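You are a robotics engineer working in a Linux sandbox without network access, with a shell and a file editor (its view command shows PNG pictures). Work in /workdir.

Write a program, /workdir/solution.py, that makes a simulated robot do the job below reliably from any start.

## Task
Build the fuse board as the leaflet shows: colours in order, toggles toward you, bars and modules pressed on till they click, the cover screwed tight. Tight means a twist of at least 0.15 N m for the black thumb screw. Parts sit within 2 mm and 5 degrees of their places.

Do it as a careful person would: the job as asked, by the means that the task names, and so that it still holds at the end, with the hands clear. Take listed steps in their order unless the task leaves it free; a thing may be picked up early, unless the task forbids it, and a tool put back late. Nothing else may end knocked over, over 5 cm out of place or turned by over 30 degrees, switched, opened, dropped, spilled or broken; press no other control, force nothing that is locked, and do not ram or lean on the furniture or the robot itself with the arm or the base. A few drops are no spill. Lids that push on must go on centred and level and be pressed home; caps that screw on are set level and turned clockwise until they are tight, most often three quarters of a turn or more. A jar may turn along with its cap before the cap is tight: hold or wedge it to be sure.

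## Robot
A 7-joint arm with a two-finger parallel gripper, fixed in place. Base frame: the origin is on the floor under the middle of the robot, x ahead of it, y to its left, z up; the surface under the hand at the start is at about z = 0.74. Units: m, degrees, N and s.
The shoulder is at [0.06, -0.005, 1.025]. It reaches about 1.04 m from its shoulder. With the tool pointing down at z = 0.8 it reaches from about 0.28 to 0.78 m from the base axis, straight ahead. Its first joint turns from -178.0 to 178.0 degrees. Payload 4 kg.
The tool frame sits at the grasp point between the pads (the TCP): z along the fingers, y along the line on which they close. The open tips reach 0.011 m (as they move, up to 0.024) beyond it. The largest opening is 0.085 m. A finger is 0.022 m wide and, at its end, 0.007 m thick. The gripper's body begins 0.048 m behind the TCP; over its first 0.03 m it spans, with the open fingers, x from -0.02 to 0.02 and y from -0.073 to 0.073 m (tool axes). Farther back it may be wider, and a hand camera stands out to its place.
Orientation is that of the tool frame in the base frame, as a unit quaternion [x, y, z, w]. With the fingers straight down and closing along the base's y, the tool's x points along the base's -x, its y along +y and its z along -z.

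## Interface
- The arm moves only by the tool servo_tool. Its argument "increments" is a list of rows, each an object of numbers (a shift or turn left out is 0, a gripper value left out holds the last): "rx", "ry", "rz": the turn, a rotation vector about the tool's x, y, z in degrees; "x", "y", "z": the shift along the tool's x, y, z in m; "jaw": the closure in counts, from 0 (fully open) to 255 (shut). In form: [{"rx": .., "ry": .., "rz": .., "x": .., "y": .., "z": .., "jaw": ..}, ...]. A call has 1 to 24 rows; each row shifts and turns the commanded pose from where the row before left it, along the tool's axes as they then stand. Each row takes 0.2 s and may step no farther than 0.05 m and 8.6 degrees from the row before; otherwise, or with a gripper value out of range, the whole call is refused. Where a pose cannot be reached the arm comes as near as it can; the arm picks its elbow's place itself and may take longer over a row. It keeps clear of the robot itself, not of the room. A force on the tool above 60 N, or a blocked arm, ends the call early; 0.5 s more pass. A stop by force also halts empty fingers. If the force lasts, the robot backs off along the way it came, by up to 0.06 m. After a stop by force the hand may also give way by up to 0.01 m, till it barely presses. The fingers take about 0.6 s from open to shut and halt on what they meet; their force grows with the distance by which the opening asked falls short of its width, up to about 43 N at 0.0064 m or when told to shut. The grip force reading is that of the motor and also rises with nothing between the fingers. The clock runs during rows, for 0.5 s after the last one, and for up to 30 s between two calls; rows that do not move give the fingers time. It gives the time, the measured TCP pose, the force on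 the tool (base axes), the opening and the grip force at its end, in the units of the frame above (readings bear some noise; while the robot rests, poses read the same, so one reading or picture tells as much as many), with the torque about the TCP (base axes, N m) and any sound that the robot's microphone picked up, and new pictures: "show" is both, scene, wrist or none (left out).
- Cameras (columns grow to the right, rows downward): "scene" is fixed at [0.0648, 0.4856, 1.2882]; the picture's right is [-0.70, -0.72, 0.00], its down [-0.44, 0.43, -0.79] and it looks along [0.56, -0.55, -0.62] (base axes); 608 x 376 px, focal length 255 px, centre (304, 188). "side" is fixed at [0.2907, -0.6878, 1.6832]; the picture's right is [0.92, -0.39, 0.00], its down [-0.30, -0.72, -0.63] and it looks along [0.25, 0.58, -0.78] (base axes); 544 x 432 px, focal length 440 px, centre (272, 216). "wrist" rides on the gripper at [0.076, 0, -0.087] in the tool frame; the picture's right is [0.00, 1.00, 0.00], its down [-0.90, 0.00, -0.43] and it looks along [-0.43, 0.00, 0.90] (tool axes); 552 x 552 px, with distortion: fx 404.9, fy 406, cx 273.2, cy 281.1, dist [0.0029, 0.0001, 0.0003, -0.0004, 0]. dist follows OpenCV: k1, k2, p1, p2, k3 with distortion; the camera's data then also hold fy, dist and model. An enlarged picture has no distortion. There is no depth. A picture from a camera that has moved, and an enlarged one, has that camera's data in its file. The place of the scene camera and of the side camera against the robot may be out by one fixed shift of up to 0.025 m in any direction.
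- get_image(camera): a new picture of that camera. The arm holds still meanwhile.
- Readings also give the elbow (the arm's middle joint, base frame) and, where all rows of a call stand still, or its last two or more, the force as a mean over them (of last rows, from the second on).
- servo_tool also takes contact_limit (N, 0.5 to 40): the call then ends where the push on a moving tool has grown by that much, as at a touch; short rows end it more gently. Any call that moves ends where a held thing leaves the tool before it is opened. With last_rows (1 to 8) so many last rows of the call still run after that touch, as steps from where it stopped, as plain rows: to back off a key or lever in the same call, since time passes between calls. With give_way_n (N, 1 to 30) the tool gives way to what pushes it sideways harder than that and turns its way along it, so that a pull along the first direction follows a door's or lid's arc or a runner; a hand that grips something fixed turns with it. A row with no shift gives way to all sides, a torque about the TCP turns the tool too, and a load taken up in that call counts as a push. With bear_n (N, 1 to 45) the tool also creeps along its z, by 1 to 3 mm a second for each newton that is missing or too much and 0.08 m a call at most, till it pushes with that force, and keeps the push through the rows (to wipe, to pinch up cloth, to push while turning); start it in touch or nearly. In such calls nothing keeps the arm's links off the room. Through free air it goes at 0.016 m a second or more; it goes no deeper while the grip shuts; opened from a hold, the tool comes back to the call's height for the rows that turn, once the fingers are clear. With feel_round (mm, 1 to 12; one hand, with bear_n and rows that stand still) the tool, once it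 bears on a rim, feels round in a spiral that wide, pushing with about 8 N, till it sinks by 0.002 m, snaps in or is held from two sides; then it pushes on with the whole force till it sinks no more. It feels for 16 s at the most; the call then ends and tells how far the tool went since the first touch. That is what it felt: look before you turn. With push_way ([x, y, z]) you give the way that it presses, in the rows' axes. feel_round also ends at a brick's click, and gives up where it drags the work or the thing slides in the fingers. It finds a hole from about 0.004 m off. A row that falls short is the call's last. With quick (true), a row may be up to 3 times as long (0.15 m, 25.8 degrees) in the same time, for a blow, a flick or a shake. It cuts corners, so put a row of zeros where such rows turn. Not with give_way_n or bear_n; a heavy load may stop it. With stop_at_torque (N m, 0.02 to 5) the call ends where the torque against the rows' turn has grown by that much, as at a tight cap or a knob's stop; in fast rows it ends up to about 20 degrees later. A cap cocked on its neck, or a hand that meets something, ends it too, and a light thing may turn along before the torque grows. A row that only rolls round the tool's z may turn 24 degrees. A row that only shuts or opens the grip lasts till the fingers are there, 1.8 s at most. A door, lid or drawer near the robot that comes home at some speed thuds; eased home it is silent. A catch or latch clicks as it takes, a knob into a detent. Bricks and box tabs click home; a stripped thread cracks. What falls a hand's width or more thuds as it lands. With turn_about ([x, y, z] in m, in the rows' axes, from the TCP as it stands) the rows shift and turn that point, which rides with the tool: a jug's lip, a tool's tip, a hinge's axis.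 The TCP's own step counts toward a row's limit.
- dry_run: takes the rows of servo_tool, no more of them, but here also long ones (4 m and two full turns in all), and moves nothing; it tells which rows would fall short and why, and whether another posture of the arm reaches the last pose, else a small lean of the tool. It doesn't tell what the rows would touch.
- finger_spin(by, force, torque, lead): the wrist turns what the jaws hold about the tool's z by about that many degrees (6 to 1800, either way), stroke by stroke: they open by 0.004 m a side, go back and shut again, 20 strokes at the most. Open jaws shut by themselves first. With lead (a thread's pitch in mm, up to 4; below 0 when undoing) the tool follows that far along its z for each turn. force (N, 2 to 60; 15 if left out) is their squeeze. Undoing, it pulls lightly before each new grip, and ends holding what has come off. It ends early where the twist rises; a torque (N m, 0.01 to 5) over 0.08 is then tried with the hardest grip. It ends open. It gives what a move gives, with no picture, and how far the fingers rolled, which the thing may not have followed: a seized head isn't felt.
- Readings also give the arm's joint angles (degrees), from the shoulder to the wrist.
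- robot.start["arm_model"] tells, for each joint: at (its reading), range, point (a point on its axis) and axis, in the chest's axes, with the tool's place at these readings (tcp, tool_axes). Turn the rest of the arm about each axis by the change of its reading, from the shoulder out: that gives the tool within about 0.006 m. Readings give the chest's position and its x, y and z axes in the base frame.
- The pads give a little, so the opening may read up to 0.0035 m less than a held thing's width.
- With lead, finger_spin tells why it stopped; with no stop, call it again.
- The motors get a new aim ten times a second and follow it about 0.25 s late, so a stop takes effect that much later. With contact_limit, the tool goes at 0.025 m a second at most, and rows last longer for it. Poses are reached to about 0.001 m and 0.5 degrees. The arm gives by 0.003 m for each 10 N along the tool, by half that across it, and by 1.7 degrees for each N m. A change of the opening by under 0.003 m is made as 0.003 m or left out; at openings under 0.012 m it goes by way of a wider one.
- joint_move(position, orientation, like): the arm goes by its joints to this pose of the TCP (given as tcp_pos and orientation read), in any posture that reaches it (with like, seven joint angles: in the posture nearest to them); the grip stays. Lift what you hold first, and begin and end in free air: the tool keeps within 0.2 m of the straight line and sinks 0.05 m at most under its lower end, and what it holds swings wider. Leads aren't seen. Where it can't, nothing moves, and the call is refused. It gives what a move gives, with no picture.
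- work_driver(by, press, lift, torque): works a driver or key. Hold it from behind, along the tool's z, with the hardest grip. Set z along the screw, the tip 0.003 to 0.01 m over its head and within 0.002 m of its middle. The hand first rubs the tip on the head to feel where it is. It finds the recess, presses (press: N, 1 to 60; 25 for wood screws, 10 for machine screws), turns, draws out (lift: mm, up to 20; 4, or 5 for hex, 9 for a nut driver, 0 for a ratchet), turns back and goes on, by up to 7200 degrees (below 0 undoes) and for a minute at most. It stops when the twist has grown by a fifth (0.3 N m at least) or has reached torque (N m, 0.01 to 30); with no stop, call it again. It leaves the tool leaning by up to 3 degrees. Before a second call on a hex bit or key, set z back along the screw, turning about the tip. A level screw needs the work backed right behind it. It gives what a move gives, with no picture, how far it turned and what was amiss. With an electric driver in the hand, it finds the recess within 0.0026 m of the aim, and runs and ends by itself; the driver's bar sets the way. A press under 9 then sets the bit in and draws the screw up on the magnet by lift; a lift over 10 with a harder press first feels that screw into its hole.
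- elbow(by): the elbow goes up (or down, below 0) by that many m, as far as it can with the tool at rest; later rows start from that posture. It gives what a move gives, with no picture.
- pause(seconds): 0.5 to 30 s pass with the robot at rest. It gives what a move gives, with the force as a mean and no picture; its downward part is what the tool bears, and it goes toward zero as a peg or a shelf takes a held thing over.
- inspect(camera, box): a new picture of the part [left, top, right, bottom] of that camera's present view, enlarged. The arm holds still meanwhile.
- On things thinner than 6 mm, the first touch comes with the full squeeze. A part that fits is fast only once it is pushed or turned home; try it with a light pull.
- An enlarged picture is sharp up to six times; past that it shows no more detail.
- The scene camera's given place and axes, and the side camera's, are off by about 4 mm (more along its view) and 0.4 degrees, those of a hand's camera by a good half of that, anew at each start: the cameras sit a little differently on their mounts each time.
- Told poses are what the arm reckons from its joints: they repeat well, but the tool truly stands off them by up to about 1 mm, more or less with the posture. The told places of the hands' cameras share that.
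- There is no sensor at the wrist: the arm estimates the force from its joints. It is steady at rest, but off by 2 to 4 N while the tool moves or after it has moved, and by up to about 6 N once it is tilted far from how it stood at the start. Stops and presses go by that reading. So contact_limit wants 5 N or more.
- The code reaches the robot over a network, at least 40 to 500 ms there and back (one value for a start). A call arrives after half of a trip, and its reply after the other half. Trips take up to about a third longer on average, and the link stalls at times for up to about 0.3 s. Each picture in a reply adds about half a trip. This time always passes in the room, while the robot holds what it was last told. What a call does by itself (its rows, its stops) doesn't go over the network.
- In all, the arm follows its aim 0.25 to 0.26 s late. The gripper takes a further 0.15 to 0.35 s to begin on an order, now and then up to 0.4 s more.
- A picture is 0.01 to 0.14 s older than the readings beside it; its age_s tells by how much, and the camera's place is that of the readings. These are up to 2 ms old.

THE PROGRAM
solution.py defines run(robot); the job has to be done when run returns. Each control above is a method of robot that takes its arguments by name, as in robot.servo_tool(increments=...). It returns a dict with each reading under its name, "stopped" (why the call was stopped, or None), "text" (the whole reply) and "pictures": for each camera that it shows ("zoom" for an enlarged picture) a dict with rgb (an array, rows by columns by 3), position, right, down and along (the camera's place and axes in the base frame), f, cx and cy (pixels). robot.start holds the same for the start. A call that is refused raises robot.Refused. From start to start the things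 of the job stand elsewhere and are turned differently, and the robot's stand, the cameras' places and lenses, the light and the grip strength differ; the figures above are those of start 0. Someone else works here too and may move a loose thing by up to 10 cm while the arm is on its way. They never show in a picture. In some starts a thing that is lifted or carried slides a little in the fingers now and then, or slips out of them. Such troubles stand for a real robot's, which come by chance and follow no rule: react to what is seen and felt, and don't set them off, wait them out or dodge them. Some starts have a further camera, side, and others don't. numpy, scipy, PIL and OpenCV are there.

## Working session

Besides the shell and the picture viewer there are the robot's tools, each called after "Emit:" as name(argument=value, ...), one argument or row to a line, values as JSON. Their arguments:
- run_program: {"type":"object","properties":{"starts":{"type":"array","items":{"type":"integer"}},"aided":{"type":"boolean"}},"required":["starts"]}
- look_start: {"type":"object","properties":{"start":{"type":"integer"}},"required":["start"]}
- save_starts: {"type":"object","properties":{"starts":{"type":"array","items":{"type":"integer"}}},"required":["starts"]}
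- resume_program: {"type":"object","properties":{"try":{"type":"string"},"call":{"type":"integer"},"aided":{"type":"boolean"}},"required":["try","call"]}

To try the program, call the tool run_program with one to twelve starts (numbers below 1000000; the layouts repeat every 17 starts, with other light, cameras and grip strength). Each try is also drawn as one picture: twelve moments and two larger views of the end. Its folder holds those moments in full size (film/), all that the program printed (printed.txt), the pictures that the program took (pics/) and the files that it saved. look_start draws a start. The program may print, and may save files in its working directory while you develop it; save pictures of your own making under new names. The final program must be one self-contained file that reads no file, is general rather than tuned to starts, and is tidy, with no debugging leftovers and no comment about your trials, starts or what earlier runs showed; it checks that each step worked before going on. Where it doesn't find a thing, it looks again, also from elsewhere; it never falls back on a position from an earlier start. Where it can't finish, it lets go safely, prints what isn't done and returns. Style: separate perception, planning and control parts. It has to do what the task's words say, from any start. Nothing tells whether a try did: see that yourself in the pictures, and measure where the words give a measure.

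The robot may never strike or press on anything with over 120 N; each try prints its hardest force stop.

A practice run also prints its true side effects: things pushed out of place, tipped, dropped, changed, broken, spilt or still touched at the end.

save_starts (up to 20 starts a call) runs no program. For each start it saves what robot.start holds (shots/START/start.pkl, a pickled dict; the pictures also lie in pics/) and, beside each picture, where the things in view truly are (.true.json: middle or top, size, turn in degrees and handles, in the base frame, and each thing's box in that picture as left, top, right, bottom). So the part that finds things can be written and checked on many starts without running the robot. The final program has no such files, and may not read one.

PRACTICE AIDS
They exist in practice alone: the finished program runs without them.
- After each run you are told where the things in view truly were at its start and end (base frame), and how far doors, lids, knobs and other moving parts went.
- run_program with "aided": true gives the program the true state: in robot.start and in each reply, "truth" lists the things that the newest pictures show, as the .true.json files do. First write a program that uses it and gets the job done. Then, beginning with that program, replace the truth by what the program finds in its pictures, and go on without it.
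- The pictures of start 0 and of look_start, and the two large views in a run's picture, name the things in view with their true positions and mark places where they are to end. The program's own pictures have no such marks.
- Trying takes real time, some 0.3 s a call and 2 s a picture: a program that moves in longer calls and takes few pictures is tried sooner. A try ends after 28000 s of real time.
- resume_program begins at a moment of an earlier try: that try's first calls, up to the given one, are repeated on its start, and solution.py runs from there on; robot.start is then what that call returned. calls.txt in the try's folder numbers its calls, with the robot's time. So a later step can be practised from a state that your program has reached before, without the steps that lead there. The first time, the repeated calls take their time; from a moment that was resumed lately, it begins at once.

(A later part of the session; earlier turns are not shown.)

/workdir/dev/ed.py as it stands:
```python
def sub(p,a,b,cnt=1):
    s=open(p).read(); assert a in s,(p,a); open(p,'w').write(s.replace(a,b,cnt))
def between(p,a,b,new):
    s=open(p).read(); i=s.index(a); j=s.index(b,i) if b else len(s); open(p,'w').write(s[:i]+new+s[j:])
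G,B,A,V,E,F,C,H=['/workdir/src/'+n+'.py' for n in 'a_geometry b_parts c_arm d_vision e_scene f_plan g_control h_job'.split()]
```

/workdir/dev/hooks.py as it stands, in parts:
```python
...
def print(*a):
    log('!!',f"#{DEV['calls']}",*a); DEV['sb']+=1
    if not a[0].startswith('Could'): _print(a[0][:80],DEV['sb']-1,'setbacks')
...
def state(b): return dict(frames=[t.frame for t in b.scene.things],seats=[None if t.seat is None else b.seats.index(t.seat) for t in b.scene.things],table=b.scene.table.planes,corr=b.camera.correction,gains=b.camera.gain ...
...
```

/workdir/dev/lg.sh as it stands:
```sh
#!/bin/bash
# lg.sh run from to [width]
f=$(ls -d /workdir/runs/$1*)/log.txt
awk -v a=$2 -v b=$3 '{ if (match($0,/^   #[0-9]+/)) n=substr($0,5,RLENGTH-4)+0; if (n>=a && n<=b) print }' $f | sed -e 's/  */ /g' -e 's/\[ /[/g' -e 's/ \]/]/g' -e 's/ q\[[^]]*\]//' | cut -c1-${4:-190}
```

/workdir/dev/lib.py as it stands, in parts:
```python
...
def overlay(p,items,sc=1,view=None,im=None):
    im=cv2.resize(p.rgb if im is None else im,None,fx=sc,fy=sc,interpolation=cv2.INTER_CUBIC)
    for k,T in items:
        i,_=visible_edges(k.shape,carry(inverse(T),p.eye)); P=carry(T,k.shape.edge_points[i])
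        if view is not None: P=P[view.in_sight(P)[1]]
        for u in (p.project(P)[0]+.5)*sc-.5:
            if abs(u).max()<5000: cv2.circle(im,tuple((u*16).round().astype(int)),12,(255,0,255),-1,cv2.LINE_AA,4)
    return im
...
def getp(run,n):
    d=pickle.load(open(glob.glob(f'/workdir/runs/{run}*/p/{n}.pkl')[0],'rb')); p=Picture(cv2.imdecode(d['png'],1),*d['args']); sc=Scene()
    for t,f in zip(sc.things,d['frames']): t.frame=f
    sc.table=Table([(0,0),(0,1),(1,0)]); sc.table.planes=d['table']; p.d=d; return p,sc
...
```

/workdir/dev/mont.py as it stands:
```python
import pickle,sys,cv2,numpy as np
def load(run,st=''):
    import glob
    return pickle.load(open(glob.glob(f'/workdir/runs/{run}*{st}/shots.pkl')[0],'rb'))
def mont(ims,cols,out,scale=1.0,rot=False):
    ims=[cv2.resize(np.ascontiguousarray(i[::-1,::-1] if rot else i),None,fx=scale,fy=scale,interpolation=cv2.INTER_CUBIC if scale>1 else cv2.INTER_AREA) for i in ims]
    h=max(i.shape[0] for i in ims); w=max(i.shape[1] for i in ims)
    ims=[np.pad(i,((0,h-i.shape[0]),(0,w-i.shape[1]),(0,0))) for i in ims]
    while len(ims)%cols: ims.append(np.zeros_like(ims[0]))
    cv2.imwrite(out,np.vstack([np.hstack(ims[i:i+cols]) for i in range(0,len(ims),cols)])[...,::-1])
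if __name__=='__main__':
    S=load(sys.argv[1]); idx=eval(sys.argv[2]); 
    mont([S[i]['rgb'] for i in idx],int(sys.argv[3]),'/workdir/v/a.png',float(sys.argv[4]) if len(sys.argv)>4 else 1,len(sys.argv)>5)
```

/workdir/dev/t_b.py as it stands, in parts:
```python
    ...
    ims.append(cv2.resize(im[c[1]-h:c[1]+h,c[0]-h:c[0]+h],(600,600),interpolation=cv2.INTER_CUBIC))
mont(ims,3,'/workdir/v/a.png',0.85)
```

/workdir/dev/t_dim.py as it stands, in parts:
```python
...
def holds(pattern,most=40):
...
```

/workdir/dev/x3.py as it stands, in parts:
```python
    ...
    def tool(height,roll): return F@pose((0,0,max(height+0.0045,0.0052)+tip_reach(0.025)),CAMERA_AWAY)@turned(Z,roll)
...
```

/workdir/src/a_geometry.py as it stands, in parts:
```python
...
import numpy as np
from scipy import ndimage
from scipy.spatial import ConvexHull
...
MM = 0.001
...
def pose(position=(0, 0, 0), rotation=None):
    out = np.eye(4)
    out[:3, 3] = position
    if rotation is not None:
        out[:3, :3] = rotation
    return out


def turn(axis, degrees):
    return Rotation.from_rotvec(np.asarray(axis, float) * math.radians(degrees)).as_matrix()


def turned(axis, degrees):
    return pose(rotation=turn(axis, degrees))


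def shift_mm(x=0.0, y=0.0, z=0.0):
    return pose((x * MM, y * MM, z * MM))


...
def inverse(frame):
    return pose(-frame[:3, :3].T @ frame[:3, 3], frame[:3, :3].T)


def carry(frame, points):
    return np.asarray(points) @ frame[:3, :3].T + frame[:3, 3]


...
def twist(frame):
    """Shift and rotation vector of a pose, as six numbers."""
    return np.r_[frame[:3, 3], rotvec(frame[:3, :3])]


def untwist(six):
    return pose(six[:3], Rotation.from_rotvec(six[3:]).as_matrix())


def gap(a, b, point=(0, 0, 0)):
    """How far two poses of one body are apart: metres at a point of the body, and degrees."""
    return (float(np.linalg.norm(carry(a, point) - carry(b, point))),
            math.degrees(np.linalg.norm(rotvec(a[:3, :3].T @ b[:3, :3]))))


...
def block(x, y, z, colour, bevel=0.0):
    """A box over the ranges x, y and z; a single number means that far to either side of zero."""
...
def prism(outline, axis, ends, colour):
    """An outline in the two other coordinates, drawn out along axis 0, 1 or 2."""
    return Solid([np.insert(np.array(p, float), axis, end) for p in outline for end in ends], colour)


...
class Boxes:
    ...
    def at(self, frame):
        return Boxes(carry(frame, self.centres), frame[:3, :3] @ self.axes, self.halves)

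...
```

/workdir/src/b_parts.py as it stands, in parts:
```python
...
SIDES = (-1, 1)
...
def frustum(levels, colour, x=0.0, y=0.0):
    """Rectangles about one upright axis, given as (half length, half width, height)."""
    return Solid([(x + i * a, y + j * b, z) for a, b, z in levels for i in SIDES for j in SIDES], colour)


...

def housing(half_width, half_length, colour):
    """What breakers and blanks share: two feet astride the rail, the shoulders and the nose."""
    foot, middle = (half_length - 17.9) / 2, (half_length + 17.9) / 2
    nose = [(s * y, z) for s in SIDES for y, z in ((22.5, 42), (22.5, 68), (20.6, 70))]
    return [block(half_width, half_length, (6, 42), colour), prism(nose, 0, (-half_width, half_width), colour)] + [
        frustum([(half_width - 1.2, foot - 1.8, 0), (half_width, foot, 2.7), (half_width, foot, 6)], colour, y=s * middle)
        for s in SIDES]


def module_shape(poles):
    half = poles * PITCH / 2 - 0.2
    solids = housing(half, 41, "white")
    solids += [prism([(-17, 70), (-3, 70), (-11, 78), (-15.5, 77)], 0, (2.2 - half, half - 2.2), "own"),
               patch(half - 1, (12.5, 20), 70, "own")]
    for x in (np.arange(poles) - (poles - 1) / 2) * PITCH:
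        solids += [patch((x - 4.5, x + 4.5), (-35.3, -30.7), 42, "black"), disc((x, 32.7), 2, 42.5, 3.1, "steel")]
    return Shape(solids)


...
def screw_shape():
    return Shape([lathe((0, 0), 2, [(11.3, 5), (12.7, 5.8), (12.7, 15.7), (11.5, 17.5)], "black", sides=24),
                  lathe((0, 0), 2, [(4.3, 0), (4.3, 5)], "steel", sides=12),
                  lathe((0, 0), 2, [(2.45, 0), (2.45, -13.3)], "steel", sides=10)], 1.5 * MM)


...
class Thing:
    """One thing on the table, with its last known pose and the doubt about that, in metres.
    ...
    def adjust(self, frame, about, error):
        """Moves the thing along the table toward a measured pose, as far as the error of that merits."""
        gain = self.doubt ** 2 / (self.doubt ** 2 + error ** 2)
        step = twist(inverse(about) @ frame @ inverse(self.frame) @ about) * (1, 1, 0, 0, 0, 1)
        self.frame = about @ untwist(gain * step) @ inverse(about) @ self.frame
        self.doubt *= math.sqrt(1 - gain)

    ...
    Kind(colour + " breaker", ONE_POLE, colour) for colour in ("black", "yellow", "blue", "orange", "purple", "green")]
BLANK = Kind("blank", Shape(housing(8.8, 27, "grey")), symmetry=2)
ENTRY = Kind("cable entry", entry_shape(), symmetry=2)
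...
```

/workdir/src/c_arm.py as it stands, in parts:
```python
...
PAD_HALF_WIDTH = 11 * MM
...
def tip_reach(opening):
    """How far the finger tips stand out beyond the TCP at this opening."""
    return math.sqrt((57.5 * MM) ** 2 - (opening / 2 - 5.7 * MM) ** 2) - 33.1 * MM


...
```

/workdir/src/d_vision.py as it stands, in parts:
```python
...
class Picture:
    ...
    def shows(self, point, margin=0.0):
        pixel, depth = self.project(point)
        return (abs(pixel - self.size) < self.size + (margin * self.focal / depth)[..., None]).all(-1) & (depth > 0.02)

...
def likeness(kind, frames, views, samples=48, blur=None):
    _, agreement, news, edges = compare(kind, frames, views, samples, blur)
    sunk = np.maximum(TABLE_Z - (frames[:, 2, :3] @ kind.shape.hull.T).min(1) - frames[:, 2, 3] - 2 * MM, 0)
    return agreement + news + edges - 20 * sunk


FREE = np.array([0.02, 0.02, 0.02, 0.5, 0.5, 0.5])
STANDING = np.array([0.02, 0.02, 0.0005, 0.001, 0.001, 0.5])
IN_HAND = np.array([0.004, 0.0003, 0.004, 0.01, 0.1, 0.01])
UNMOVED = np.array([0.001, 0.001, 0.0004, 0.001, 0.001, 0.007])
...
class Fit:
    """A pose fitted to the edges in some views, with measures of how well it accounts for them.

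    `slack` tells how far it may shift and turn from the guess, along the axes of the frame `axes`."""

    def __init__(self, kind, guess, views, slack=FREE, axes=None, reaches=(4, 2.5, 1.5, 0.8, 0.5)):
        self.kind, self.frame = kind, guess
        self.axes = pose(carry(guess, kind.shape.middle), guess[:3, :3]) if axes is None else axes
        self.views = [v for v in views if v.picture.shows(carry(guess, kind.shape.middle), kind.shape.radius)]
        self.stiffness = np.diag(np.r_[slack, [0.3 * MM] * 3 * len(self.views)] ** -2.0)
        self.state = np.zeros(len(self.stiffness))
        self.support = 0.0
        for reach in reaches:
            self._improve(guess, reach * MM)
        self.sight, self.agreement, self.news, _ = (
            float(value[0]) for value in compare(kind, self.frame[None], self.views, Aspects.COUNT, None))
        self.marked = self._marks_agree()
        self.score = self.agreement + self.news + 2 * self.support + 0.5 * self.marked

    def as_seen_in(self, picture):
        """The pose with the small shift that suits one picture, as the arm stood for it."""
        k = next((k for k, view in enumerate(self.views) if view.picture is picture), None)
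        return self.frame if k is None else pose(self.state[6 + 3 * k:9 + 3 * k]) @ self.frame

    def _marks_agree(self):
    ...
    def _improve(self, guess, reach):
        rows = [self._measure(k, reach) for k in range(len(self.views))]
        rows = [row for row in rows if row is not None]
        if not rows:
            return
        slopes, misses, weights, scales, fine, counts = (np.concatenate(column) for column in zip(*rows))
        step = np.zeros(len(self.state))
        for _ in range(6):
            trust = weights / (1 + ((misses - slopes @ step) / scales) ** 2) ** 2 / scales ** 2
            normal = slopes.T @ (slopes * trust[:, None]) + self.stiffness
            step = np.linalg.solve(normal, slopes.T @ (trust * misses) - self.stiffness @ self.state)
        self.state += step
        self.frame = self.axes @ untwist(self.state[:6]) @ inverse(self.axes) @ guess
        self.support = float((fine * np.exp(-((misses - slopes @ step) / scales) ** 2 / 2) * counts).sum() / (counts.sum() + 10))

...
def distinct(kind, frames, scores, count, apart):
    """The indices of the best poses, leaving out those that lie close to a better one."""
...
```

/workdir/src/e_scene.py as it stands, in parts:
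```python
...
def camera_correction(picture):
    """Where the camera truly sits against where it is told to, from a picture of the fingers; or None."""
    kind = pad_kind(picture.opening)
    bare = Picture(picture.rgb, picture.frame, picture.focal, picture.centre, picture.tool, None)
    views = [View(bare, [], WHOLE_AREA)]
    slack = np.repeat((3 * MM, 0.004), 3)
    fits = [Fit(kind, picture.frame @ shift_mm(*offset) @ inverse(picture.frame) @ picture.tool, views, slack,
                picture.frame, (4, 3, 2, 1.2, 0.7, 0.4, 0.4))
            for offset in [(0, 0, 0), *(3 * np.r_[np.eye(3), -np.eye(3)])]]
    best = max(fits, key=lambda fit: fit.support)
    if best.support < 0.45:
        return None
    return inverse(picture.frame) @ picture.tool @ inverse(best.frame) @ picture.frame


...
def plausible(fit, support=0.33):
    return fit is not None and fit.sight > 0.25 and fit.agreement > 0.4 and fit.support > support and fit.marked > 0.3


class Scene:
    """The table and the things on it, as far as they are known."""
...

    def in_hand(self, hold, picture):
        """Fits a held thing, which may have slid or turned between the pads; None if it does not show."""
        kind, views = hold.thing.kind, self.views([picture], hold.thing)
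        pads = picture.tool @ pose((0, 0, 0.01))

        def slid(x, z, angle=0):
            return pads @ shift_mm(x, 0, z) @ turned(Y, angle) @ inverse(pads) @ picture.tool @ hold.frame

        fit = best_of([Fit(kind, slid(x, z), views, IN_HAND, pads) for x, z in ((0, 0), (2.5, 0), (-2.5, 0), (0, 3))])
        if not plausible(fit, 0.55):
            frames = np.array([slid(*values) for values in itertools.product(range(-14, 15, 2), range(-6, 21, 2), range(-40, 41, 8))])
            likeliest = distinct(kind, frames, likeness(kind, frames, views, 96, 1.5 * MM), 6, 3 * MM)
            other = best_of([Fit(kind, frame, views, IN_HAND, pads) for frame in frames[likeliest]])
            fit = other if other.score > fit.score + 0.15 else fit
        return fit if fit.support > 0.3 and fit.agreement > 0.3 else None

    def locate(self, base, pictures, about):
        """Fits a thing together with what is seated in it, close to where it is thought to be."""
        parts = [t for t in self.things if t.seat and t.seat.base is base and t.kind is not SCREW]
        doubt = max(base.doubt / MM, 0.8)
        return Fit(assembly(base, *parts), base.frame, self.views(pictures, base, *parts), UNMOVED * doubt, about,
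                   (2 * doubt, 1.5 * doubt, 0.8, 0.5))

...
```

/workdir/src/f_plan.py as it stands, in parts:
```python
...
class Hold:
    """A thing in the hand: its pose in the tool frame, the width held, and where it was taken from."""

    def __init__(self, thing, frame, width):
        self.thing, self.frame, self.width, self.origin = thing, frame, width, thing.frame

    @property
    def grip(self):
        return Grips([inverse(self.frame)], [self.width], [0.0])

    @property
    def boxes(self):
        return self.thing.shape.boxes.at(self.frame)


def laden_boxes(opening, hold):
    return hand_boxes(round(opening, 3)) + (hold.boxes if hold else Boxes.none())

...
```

```bash
cd /workdir && cp -r src /tmp/src_020 && python - <<'E'
exec(open('dev/ed.py').read())
# orthonormal frames
sub(B,'''        self.frame = about @ untwist(gain * step) @ inverse(about) @ self.frame
''','''        self.frame = squared(about @ untwist(gain * step) @ inverse(about) @ self.frame)
''')
sub(G,'''def gap(a, b, point''','''def squared(frame):
    """The same pose, rid of the rounding errors that its axes have gathered."""
    return untwist(twist(frame))


def gap(a, b, point''')
sub(V,'''        self.frame = self.axes @ untwist(self.state[:6]) @ inverse(self.axes) @ guess
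''','''        self.frame = squared(self.axes @ untwist(self.state[:6]) @ inverse(self.axes) @ guess)
''')
# shapes
sub(B,'''def housing(half_width, half_length, colour):''','''def housing(half_width, half_length, colour, bevel):''')
sub(B,'''    nose = [(s * y, z) for s in SIDES for y, z in ((22.5, 42), (22.5, 68), (20.6, 70))]
    return [block(half_width, half_length, (6, 42), colour), prism(nose, 0, (-half_width, half_width), colour)] + [''','''    nose = frustum([(half_width, 22.5, 42), (half_width, 22.5, 68), (half_width - bevel[0], 22.5 - bevel[1], 70)], colour)
    return [block(half_width, half_length, (6, 42), colour), nose] + [''')
sub(B,'housing(half, 41, "white")','housing(half, 41, "white", (0, 1.9))')
sub(B,'housing(8.8, 27, "grey")','housing(8.8, 27, "grey", (1.45, 1.45))')
sub(B,'[(4.3, 0), (4.3, 5)]','[(5.5, 0), (5.5, 5)]')
# line of sight
sub(V,'''    `slack` tells how far it may shift and turn from the guess, along the axes of the frame `axes`."""

    def __init__(self, kind, guess, views, slack=FREE, axes=None, reaches=(4, 2.5, 1.5, 0.8, 0.5)):
        self.kind, self.frame = kind, guess
        self.axes = pose(carry(guess, kind.shape.middle), guess[:3, :3]) if axes is None else axes
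        self.views = [v for v in views if v.picture.shows(carry(guess, kind.shape.middle), kind.shape.radius)]
        self.stiffness = np.diag(np.r_[slack, [0.3 * MM] * 3 * len(self.views)] ** -2.0)
''','''    `slack` tells how far it may shift and turn from the guess, along the axes of the frame `axes`. In each
    view it may look shifted by a little more, and nearer or farther by what its size may be wrong."""

    def __init__(self, kind, guess, views, slack=FREE, axes=None, reaches=(4, 2.5, 1.5, 0.8, 0.5), size_error=0.5 * MM):
        self.kind, self.frame, middle = kind, guess, carry(guess, kind.shape.middle)
        self.axes = pose(middle, guess[:3, :3]) if axes is None else axes
        self.views = [view for view in views if view.picture.shows(middle, kind.shape.radius)]
        self.rays = [middle - view.picture.eye for view in self.views]
        spreads = [np.eye(3) * (0.3 * MM) ** 2 + np.outer(ray, ray) * (size_error / kind.shape.radius) ** 2 for ray in self.rays]
        self.stiffness = linalg.block_diag(np.diag(slack ** -2.0), *map(np.linalg.inv, spreads))
''')
sub(G,'from scipy import ndimage','from scipy import linalg, ndimage')
sub(V,'''        k = next((k for k, view in enumerate(self.views) if view.picture is picture), None)
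        return self.frame if k is None else pose(self.state[6 + 3 * k:9 + 3 * k]) @ self.frame
''','''        for view, ray, shift in zip(self.views, map(unit, self.rays), self.state[6:].reshape(-1, 3)):
            if view.picture is picture:
                return pose(shift - ray * (ray @ shift)) @ self.frame
        return self.frame
''')
sub(V,'IN_HAND = np.array([0.004, 0.0003, 0.004, 0.01, 0.1, 0.01])','IN_HAND = np.array([0.0005, 0.0003, 0.004, 0.01, 0.05, 0.01])')
sub(E,'picture.frame, (4, 3, 2, 1.2, 0.7, 0.4, 0.4))','picture.frame, (4, 3, 2, 1.2, 0.7, 0.4, 0.4), size_error=0)')
between(E,'    def in_hand(self','    def locate(','''    def in_hand(self, hold, picture):
        """Fits a held thing, which may have turned between the pads or slid, mostly up or down; None if it does not show."""
        kind, views = hold.thing.kind, self.views([picture], hold.thing)
        down = -picture.tool[2, :3]
        pads = picture.tool @ pose(hold.pivot, turn(Y, math.degrees(math.atan2(down[0], down[2]))))
        fit = Fit(kind, picture.tool @ hold.frame, views, IN_HAND, pads)
        if not plausible(fit, 0.56):
            moves = np.array(list(itertools.product(range(-12, 13, 2), range(-12, 21, 2), range(-40, 41, 5))))
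            frames = pads @ np.array([shift_mm(x, 0, z) @ turned(Y, angle) for x, z, angle in moves])
            frames, odds = frames @ inverse(pads) @ picture.tool @ hold.frame, abs(moves) @ (0.03, 0.005, 0.004)
            likeliest = distinct(kind, frames, likeness(kind, frames, views, 96, 1.5 * MM) - odds, 8, 2 * MM)
            others = [(Fit(kind, frames[k], views, IN_HAND, pads), 0.12 + odds[k]) for k in likeliest]
            fit = max([(fit, 0)] + others, key=lambda pair: pair[0].score - pair[1])[0]
        return fit if fit.support > 0.3 and fit.agreement > 0.3 else None

''')
sub(F,'''    @property
    def boxes(self):
        return self.thing.shape.boxes.at(self.frame)
''','''    @property
    def boxes(self):
        return self.thing.shape.boxes.at(self.frame)

    @property
    def pivot(self):
        """The middle of what lies between the pads."""
        points = carry(self.frame, self.thing.shape.filling)
        points = points[(abs(points[:, 0]) < PAD_HALF_WIDTH) & (points[:, 2] < tip_reach(self.width))]
        return points.mean(0) * (1, 0, 1) if len(points) else tip_reach(self.width) * Z
''')
E
cat > dev/t_hold.py <<'E'
exec(open('/workdir/dev/lib.py').read())
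import re
def six(T): t=twist(T); return np.r_[t[:3]*1000,np.degrees(t[3:])].round(1)
cases=pickle.load(open('/tmp/holdcases.pkl','rb')); ims=[]
for run,n,v,s in cases:
    p,sc=getp(run,n); hi,hf,hw=p.d['hold']; th=sc.things[hi]
    for t in sc.things:
        if t.frame is not None: t.frame=squared(t.frame)
    h=Hold(th,hf,hw); t0=time.time(); f=sc.in_hand(h,p); P=pose(h.pivot)
    old=untwist(np.r_[v[:3]/1000,np.radians(v[3:])])
    print(run[-2:],n,th.kind.name[:10],'old',six(inverse(P)@old@P)[[0,2,4]],s[:7],'new',f and six(inverse(P)@inverse(p.tool)@f.as_seen_in(p)@inverse(hf)@P)[[0,2,4]],f and f'{f.support:.2f}',f'{time.time()-t0:.1f}s')
E
python dev/t_hold.py
```

```text
53 149 green bar old [-4.8 -4.3  5. ] sup0.47 new [-3.3 -5.9 -0.2] 0.62 0.4s
53 205 green bar old [-1.6 -5.7 -0.9] sup0.64 new [-2.4 -4.7 -0.9] 0.63 0.4s
53 243 green bar old [-2.1 -5.1  0. ] sup0.62 new [-2.5 -4.7  0. ] 0.62 0.3s
53 280 green bar old [-1.1 -5.6 -0.9] sup0.62 new [-2.1 -4.4 -0.7] 0.62 0.3s
53 328 green bar old [-0.8 -4.7 -1. ] sup0.63 new [-1.7 -3.6 -0.8] 0.63 0.3s
58 707 blank old [-1.4  1.3  1. ] sup0.58 new [-0.1 -1.4  0.9] 0.58 0.0s
58 759 blank old [-1.8  1.6  1.3] sup0.60 new [-0.1 -1.4  0.8] 0.61 0.0s
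58 784 comb old [ 2.1 -0.1 -3.5] sup0.58 new [-0.1  3.  -1.1] 0.66 0.0s
61 221 green bar old [-0.3 -0.9 -9. ] sup0.62 new [ -1.8   0.6 -10. ] 0.60 0.3s
61 369 red isolat old [-0.1 -1.8 -5.4] sup0.75 new [-1.3 -0.6 -5.5] 0.81 0.2s
61 769 blank old [-2.8  1.9  1.5] sup0.62 new [-0.4 -2.1  1.3] 0.63 0.0s
61 823 blank old [-2.4  3.9 -1.2] sup0.63 new [ 0.5 -0.1 -0.7] 0.54 0.3s
61 843 blank old [-3.7  1.7  1.5] sup0.64 new [-0.5 -3.   0.9] 0.67 0.0s
61 923 comb old [-3.9  5.4  2.2] sup0.61 new [ 0.2 -0.3 -2.4] 0.51 0.3s
61 936 comb old [ 1.1 -1.4 -1.2] sup0.59 new [ 0.3 -0.2 -0.8] 0.57 0.0s
62 150 green bar old [2.  0.4 0. ] sup0.66 new [ 3.1 -1.1 -0.4] 0.65 0.0s
62 240 cable entr old [-0.2  3.3  1.1] sup0.74 new [0.  2.8 1.1] 0.74 0.0s
62 265 cable entr old [-1.4  1.4  2.1] sup0.56 new [-0.1 -0.5  2.1] 0.56 0.0s
62 342 red isolat old [-0.1  0.2  4.2] sup0.76 new [-0.   0.2  4.2] 0.76 0.0s
62 394 teal leaka old [-0.4  2.5 -0.5] sup0.77 new [-0.4  2.6 -0.5] 0.77 0.0s
62 446 black brea old [-0.1  3.   0.7] sup0.69 new [0.  2.8 0.7] 0.69 0.0s
62 569 purple bre old [-0.3  6.9  1.7] sup0.69 new [-1.2  8.4  1.7] 0.69 0.3s
62 700 green brea old [ 0.4  6.4 -0.8] sup0.63 new [ 0.3  6.6 -0.8] 0.63 0.0s
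62 725 green brea old [-2.1 -0.7 -0.1] sup0.67 new [-0.7 -2.6 -0.2] 0.66 0.0s
62 779 green brea old [1.3 3.6 4.1] sup0.74 new [1.1 3.9 4.2] 0.74 0.3s
62 885 blank old [-1.   1.8 -0.5] sup0.63 new [ 0.6 -0.1 -0.8] 0.54 0.2s
62 925 blank old [-1.2  1.8 -0.4] sup0.63 new [ 0.4 -0.1 -0.5] 0.56 0.2s
62 944 blank old [-2.9  2.7  2. ] sup0.65 new [-0.3 -1.4  1.6] 0.62 0.0s
62 946 blank old [ 1.2 -1.7 -0.6] sup0.63 new [ 0.1 -1.3  0.5] 0.59 0.0s
62 974 comb old [-5.4  6.8 -4.8] sup0.65 new [-0.  -0.5 -0.5] 0.57 0.0s
62 978 comb old [-1.5  0.7  4.8] sup0.66 new [-0.5 -0.5  4.7] 0.63 0.0s
62 1085 thumb scre old [ 0.4 -2.  -2. ] sup0.57 new [ 0.1 -1.6 -1.8] 0.57 0.0s
62 1136 thumb scre old [-2.5  5.1  4.8] sup0.50 new [ 0.8 -1.   0.8] 0.61 0.0s
62 1139 thumb scre old [-0.1 -3.2  5.1] sup0.50 new [ 0.1 -0.2  0.3] 0.48 0.2s
62 1142 thumb scre old [ 1.8 -2.5  4.6] sup0.48 new [ 2.3 -1.8 -7.3] 0.58 0.2s
62 1195 thumb scre old [-4.6  3.2  3.7] sup0.47 new [-0.2 -2.5  0.8] 0.53 0.2s
64 519 blue break old [-0.3  4.7  1.1] sup0.66 new [-0.1  4.2  1.1] 0.65 0.0s
64 647 blank old [-2.2  3.1  1.1] sup0.63 new [-0.3 -0.4  1. ] 0.58 0.0s
64 704 blank old [ 1.7 -1.2 -0.1] sup0.61 new [0.5 0.5 0.4] 0.48 0.2s
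64 776 blank old [-2.7  2.6  1.7] sup0.68 new [-0.4 -1.3  1.5] 0.68 0.0s
64 830 blank old [-2.5  2.5  1.6] sup0.60 new [-0.3 -1.2  1.3] 0.67 0.0s
66 186 cable entr old [-0.2  2.  10.1] sup0.80 new [-0.  -0.1 -0.1] 0.66 0.0s
66 189 cable entr old [ 0.3 -1.6 -7.8] sup0.68 new [ 0.1 -0.2  0.4] 0.58 0.0s
66 237 cable entr old [-2.2  4.3 12.8] sup0.76 new [-0.6 -0.5  0.1] 0.61 0.0s
66 617 blank old [-1.6 -0.5  1.8] sup0.64 new [-0.5 -2.1  1.6] 0.65 0.0s
66 640 blank old [-2.3  4.  -1.2] sup0.67 new [ 0.6 -0.1 -0.8] 0.59 0.0s
66 845 blank old [-1.8  1.7  1.4] sup0.68 new [-0.2 -1.2  1.2] 0.70 0.0s
```

```bash
cd /workdir && cat > dev/t_first.py <<'E'
import sys; sys.argv=['x','none']
exec(open('/workdir/dev/t_dim.py').read())
def six(T): t=twist(T); return np.r_[t[:3]*1000,np.degrees(t[3:])]
for pat in ('blank','breaker','isolator|teal','bar','entry','comb','screw','cover','case'):
    R=[]
    for p,k,hf,views in holds(pat,24):
        th=Thing(k,p.tool@hf); h=Hold(th,hf,p.opening); sc=Scene(); sc.views=lambda *a:views
        f=sc.in_hand(h,p); P=pose(h.pivot)
        if f is None: print('none'); continue
        R.append(np.r_[six(inverse(P)@inverse(p.tool)@f.as_seen_in(p)@inverse(hf)@P)[[0,1,2,4]],f.support])
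    if R: R=np.array(R); print(pat,len(R),'mean',R.mean(0),'sd',R.std(0),'max',abs(R).max(0)[:4],'minsup',R[:,4].min().round(2))
E
python dev/t_first.py
```

```text
blank 24 mean [-0.15 -0.03 -1.2   0.51  0.64] sd [0.34 0.18 1.12 0.81 0.06] max [0.79 0.4  3.81 1.49] minsup 0.52
breaker 24 mean [-0.13 -0.02 -0.74 -0.03  0.69] sd [0.29 0.11 1.05 0.2  0.04] max [0.54 0.29 2.16 0.52] minsup 0.6
isolator|teal 24 mean [-0.12  0.05 -0.32 -0.08  0.74] sd [0.39 0.15 0.61 1.17 0.04] max [1.34 0.32 1.69 5.52] minsup 0.7
bar 24 mean [-0.25 -0.06 -0.33  0.77  0.71] sd [0.8  0.22 1.19 3.64 0.04] max [ 2.04  0.61  3.79 18.12] minsup 0.64
entry 24 mean [-0.08 -0.01 -0.47  0.12  0.75] sd [0.19 0.1  0.96 0.44 0.11] max [0.79 0.22 2.59 2.12] minsup 0.37
comb 17 mean [-0.17  0.02  0.17 -0.64  0.66] sd [0.66 0.06 1.08 1.37 0.1 ] max [2.09 0.17 3.04 4.24] minsup 0.53
screw 18 mean [-0.11  0.04 -0.28 -0.3   0.58] sd [0.41 0.14 1.42 0.76 0.04] max [0.89 0.42 3.33 1.79] minsup 0.51
cover 8 mean [-0.1  -0.06  0.01  0.12  0.8 ] sd [0.28 0.11 0.49 0.18 0.03] max [0.58 0.21 0.77 0.39] minsup 0.76
case 13 mean [ 0.06  0.   -0.02  0.38  0.74] sd [0.23 0.11 0.44 0.37 0.04] max [0.47 0.21 0.7  1.55] minsup 0.66
```

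```bash
cd /workdir && dev/lg.sh 020_start62 56 72 150; echo ...; dev/lg.sh 020_start62 790 812 150; echo ...;  dev/lg.sh 020_start62 845 864 150; echo ...;  dev/lg.sh 020_start62 884 905 150
```

```text
 #57 151s se24 [563.2 -251. 851.] e1.6/0.5 F [0.5 -0.3 2.2] w85.3 
 refine blue bar [56, 58] [544.6 -273.4 756.1 -13.3 0.1 -94.] -> [542.4 -272.8 755.3 166.7 -0.2 90.1] sight2.0 agr0.81 new0.71 sup0.64 mk0.97
 pick blue bar [0. 13. 7.5 90. -90. 0.] w84 c2.1 lean0
 #59 159s se24 [544.6 -265.9 801.4] e1.9/0.2 F [-0.1 0.4 2.7] w85.3 
 last_look 60 [1.8 1. 0.3] sight1.00 agr0.73 sup0.68
 #61 161s se3 [556. -267.5 799.6] e1.2/0.3 F [-0.2 1.6 -1.7] w85.3 
 #62 162s se4 cont=8.0 [552.9 -266.8 786.9] e1.7/0.3 F [2.2 1.9 2.4] w85.3 
 #63 164s se3 cont=8.0 [550.9 -265.6 775.2] e1.7/0.3 F [0.2 0.7 3.9] w85.3 
 #64 166s se8 cont=10 [540.7 -263.3 769.6] e0.9/0.6 F [0.8 0.5 0.1] w85.3 
 #65 168s se1 [540.8 -263.4 768.7] e1.3/0.6 F [0.4 0.8 0.7] w84.0 
 #66 170s se7 cont=20 [540.9 -263.3 798.8] e1.1/0.6 F [0.4 2. -2.8] w84.0 
 hold 67 [-0.9 0.1 -0.5 -0.4 0.3 0.4] sup0.73 agr0.72
 put_down [364.9 434.2 747. -140. 0. 90.] lean1
 #68 176s se24 [527.8 261.6 873.1] e2.3/0.4 F [-0.3 -0.1 -0.7] w84.0 
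 #69 179s se15 [357.1 439.2 864.9] e75.4/0.4 F [0.7 0.1 2.2] w73.3 STOP:stopped in row 11: the held thing left the tool; the commanded pose is now the
!! #69 Could not fit the blue bar yet: it slipped out of the fingers.
 #70 182s se8 [357.3 439.3 867.1] e0.7/0.1 F [0.2 0.1 1.2] w76.4 
 #71 184s se7 [292.4 472.8 960.3] e0.5/0.4 F [1.4 -1.3 -1.4] w85.3 
...
 #790 1694s se5 bear=2 [497.8 -154.5 832.8] e0.5/0.4 rel[-0.1 1.3 0.7] F [1.4 -2.1 1.9] w44.7 
 adjust [-0. 1.6 0.7 0.] gain0.42 err0.5
 #791 1696s se1 [496.8 -153.1 831.7] e2.0/0.6 rel[-1.5 0.3 -0.4] F [0.3 0.3 -1.] w61.1 
 #792 1698s se4 [496.4 -165.6 865.1] e1.5/0.5 rel[11. -0.1 33.] F [0.7 1.8 -1.3] w61.1 
 #793 1700s se8 [496.6 -165.4 869.6] e1.4/0.6 rel[10.8 0.1 37.5] F [0.8 2. -0.5] w61.1 
 glance 794 True sight1.00 agr0.76 sup0.67 sight0.35 agr0.41 sup0.46
== 17 fit the blank call 794 t 1700.0 cpu 89 pics 190
 #795 1706s se23 [750.8 193.2 876.8] e3.9/0.7 F [0. 0.4 -1.3] w85.3 
 #796 1708s se1 [753.9 191. 879.1] e0.6/0.3 F [1.4 1.6 -0.8] w85.3 
 #798 1714s se23 [728.3 245. 865.4] e0.2/0.4 F [1.1 0.2 -1.7] w85.3 
 refine blank [797, 799] [767.5 207.7 746.5 90.3 -0.3 0.2] -> [767.7 204.4 748.5 90. 0.1 -0.1] sight1.9 agr0.77 new0.54 sup0.67 mk1.00
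 pick blank [-10.9 0. 65.6 180. 15. 180.] w45 c0.6 lean15
 #800 1721s se24 [767.3 185.8 848.5] e0.7/0.5 F [-0.8 0.5 -0.3] w61.1 
 #801 1722s se1 [767.3 184.3 848.3] e0.5/0.4 F [0.2 0. -0.1] w61.1 
 last_look 802 [-0.8 -0.1 -0.4] sight0.93 agr0.72 sup0.68
 #803 1724s se2 cont=12 [767.5 187.6 839.] e1.2/0.5 F [0. -0.9 0.] w61.1 
 #804 1725s se4 cont=8.0 [766.6 190.2 827.] e1.0/0.5 F [0.1 -1.2 -0.9] w61.1 
 #805 1727s se4 cont=8.0 [766.4 193.9 814.1] e1.4/0.7 F [-0.5 -1.5 0.8] w61.1 
 #806 1729s se1 [766.4 193.7 814.4] e1.4/0.7 F [-0.6 -1.3 1.] w44.7 
 #807 1731s se7 cont=20 [766.5 193.5 842.4] e1.0/0.4 F [-1.9 1.7 -1.8] w34.1 STOP:stopped in row 7: the held thing left the tool; the commanded pose i
!! #807 Could not fit the blank yet: it slipped out of the fingers.
 #808 1734s se8 [754.7 190.4 869.5] e0.3/0.2 F [1.6 0. 0.5] w37.2 
 #809 1736s se8 [720.4 145.1 959.7] e0.6/0.4 F [0.2 0. -2.] w85.3 
 #811 1742s se24 [699.3 239.6 951.2] e0.8/0.2 F [0.8 -2.2 0.] w85.3 
 #812 1745s se7 [691.9 263.7 949.9] e0.7/0.2 F [0. -0.8 -1.1] w85.3 
...
 #845 1807s se8 [498.5 -181.5 869.6] e0.7/0.0 rel[10.4 1.5 41.9] F [-0.6 1. -1.2] w60.8 
 glance 846 True sight0.96 agr0.69 sup0.72 sight0.30 agr0.36 sup0.58
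== 18 fit the blank call 846 t 1807.3 cpu 95 pics 203
 #847 1814s se24 [802.5 144.3 870.7] e0.5/0.4 F [0.1 -1.3 0.4] w84.8 
 #848 1816s se3 [802.4 143.5 851.7] e1.1/0.4 F [-0.2 2. -0.1] w84.8 
 #850 1822s se24 [786.8 116.7 842.8] e1.1/0.3 F [-0.8 1.2 -0.7] w84.8 
 #851 1824s se6 [782.4 111.7 841.6] e0.4/0.3 F [-0.3 0.4 -1.] w84.8 
 refine blank [849, 852] [813.7 108.9 753.9 -179.1 -89.6 80.3] -> [812.9 106.8 756.6 152.2 -89.9 109.2] sight2.0 agr0.78 new0.73 sup0.71 mk1.00
 pick blank [16.8 -4.5 38. 75. 0. -90.] w64 c0.8 lean15
 #853 1829s se11 [804.6 146. 806.9] e0.8/0.2 F [1.3 1.3 1.2] w80.1 
 last_look 854 [0.6 -0.6 0.5] sight1.00 agr0.72 sup0.80
 #855 1830s se2 cont=12 [808.1 145.3 798.9] e0.2/0.4 F [0.2 2.2 2.] w80.1 
 #856 1832s se4 cont=8.0 [811.2 145.4 786.2] e0.5/0.5 F [-1.4 1.2 -0.1] w80.1 
 #857 1834s se4 cont=8.0 [814.7 144.1 774.3] e0.4/0.4 F [-0.1 0.5 0.8] w80.1 
 #858 1836s se1 [814.7 144.1 774.3] e0.4/0.4 F [0. 0.5 1.] w64.0 
 #859 1838s se6 cont=20 [814.2 144. 804.4] e0.8/0.4 F [-0.7 -1.8 -2.1] w64.0 
 hold 860 [0.4 0.3 -0.3 0.1 0.5 0.1] sup0.75 agr0.70
 put_down [366.1 365.5 748.8 -80. -90. 0.] lean14
 #861 1844s se24 [421.6 396.9 882.5] e1.6/0.4 F [0.5 1.2 -1.6] w64.0 
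 #862 1847s se10 [355.1 403. 805.4] e9.7/0.2 F [0.4 0. 0.9] w55.9 STOP:stopped in row 9: the held thing left the tool; the commanded pose is now the m
!! #862 Could not fit the blank yet: it slipped out of the fingers.
 #863 1850s se9 [354.8 403.3 870.4] e0.9/0.2 F [-0.4 1.6 -1.8] w55.9 
 #864 1852s se9 [432.7 394.5 960.1] e1.3/0.1 F [-1.5 2.2 -1.5] w85.3 
...
 #884 1897s se6 [347.3 410.4 809.3] e0.6/0.4 F [-0.1 2.1 -0.7] w54.1 
 hold 885 [-0.9 -0.4 1.8 -0.5 -0.5 -0.2] sup0.63 agr0.66
 #886 1900s se7 cont=10 [347.1 410.4 784.9] e1.0/0.3 F [-1.4 0.5 2.2] w54.1 
 #887 1903s se14 cont=6 [346.7 410.8 779.] e4.2/0.4 F [-1.8 0.5 2.6] w54.1 TOUCH 
 #888 1905s se1 [346.7 410.8 779.] e0.0/0.0 F [-1.9 0.5 2.] w69.9 
 #889 1906s se4 [327.7 426. 803.7] e0.7/0.5 F [-1.4 1.3 -1.7] w69.9 
 #890 1909s se9 [326.5 427.1 871.6] e1.3/0.6 F [-1.3 0.5 -2.1] w69.9 
 #891 1912s se12 [374.2 397.3 871.5] e0.9/0.4 F [0.3 0.7 -1.4] w84.8 
 #893 1918s se21 [333.2 420.8 867.1] e1.4/0.6 F [-0.5 -0.4 -0.5] w84.8 
 refine blank [892, 894] [359.6 399.9 737.2 139.6 -0.1 0.3] -> [358.9 399.6 738.4 139.9 0.1 0.1] sight2.0 agr0.78 new0.67 sup0.64 mk1.00
 pick blank [5.2 0. 66.4 0. 0. 180.] w45 c0.4 lean0
 #895 1924s se18 [354.5 403.1 839.6] e0.4/0.6 F [-0.7 -0.7 -1.1] w60.8 
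 last_look 896 [-0.7 1.3 0.2] sight1.00 agr0.66 sup0.64
 #897 1926s se2 cont=12 [352.7 404.4 831.1] e1.5/0.5 F [-2. -1.1 0.9] w60.8 
 #898 1928s se4 cont=8.0 [353.8 404.6 817.1] e1.5/0.6 F [-1.3 -1. -0.4] w60.8 
 #899 1929s se4 cont=8.0 [354.6 404.3 805.2] e0.8/0.7 F [-0.8 -0.6 1.5] w60.8 
 #900 1931s se1 [354.5 404.2 805.1] e0.9/0.4 F [-0.3 -0.1 1.1] w45.2 
 #901 1933s se6 cont=20 [354.6 404.3 835.5] e0.7/0.4 F [-2. -0.2 -2.7] w45.2 
 hold 902 [-1.5 -0. -0.8 0. -0.3 -0.4] sup0.64 agr0.64
 #903 1938s se24 [475.5 264.7 921.1] e137.8/48.1 F [-1. 2.1 -0.9] w34.1 STOP:stopped in row 17: the held thing left the tool; the commanded pose is no
!! #903 Could not fit the blank yet: it slipped out of the fingers.
 #904 1940s se6 [522.6 316.5 958.6] e0.4/0.1 F [-0.4 0.8 -1.1] w85.3 
```

```bash
cd /workdir && sed -i 's/IN_HAND = np.array(\[0.0005,/IN_HAND = np.array([0.0007,/' src/d_vision.py && cat > dev/t_first2.py <<'E'
import sys; sys.argv=['x','none']
exec(open('/workdir/dev/t_dim.py').read())
def six(T): t=twist(T); return np.r_[t[:3]*1000,np.degrees(t[3:])]
ims=[]
for pat in ('blank','bar','entry','comb','screw','isolator|teal'):
    for p,k,hf,views in holds(pat,24):
        th=Thing(k,p.tool@hf); h=Hold(th,hf,p.opening); sc=Scene(); sc.views=lambda *a:views
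        f=sc.in_hand(h,p); P=pose(h.pivot); d=six(inverse(P)@inverse(p.tool)@f.as_seen_in(p)@inverse(hf)@P)
        if np.linalg.norm(d[:3])>2.5 or abs(d[4])>3 or f.support<0.45:
            print(len(ims),k.name,d[[0,2,4]],round(f.support,2))
            im=overlay(p,[(k,f.as_seen_in(p))],1,views[0],im=cv2.LUT(p.rgb,(255*(np.arange(256)/255)**.6).astype(np.uint8))); cv2.putText(im,str(len(ims)),(5,45),0,1.6,(255,0,0),3); ims.append(im)
mont(ims,4,'/workdir/v/a.png',0.68)
E
python dev/t_first2.py
```

```text
0 blank [-0.67 -2.75  0.9 ] 0.67
1 blank [-0.9  -3.4   0.72] 0.65
2 blank [-0.78 -3.41  0.79] 0.65
3 green bar [-1.21  1.09 18.11] 0.71
4 blue bar [-2.11 -3.69 -0.85] 0.75
5 cable entry [-0.84 -2.53  0.34] 0.78
6 cable entry [-0.   -0.45 -0.09] 0.37
7 comb [ 0.41  0.25 -4.23] 0.62
8 comb [-0.14  3.11 -1.08] 0.66
9 comb [-2.14  3.05  0.12] 0.61
10 thumb screw [ 0.4   3.1  -0.38] 0.62
11 thumb screw [-0.18 -2.6   0.86] 0.54
12 red isolator [-1.08 -0.82 -5.51] 0.79
```

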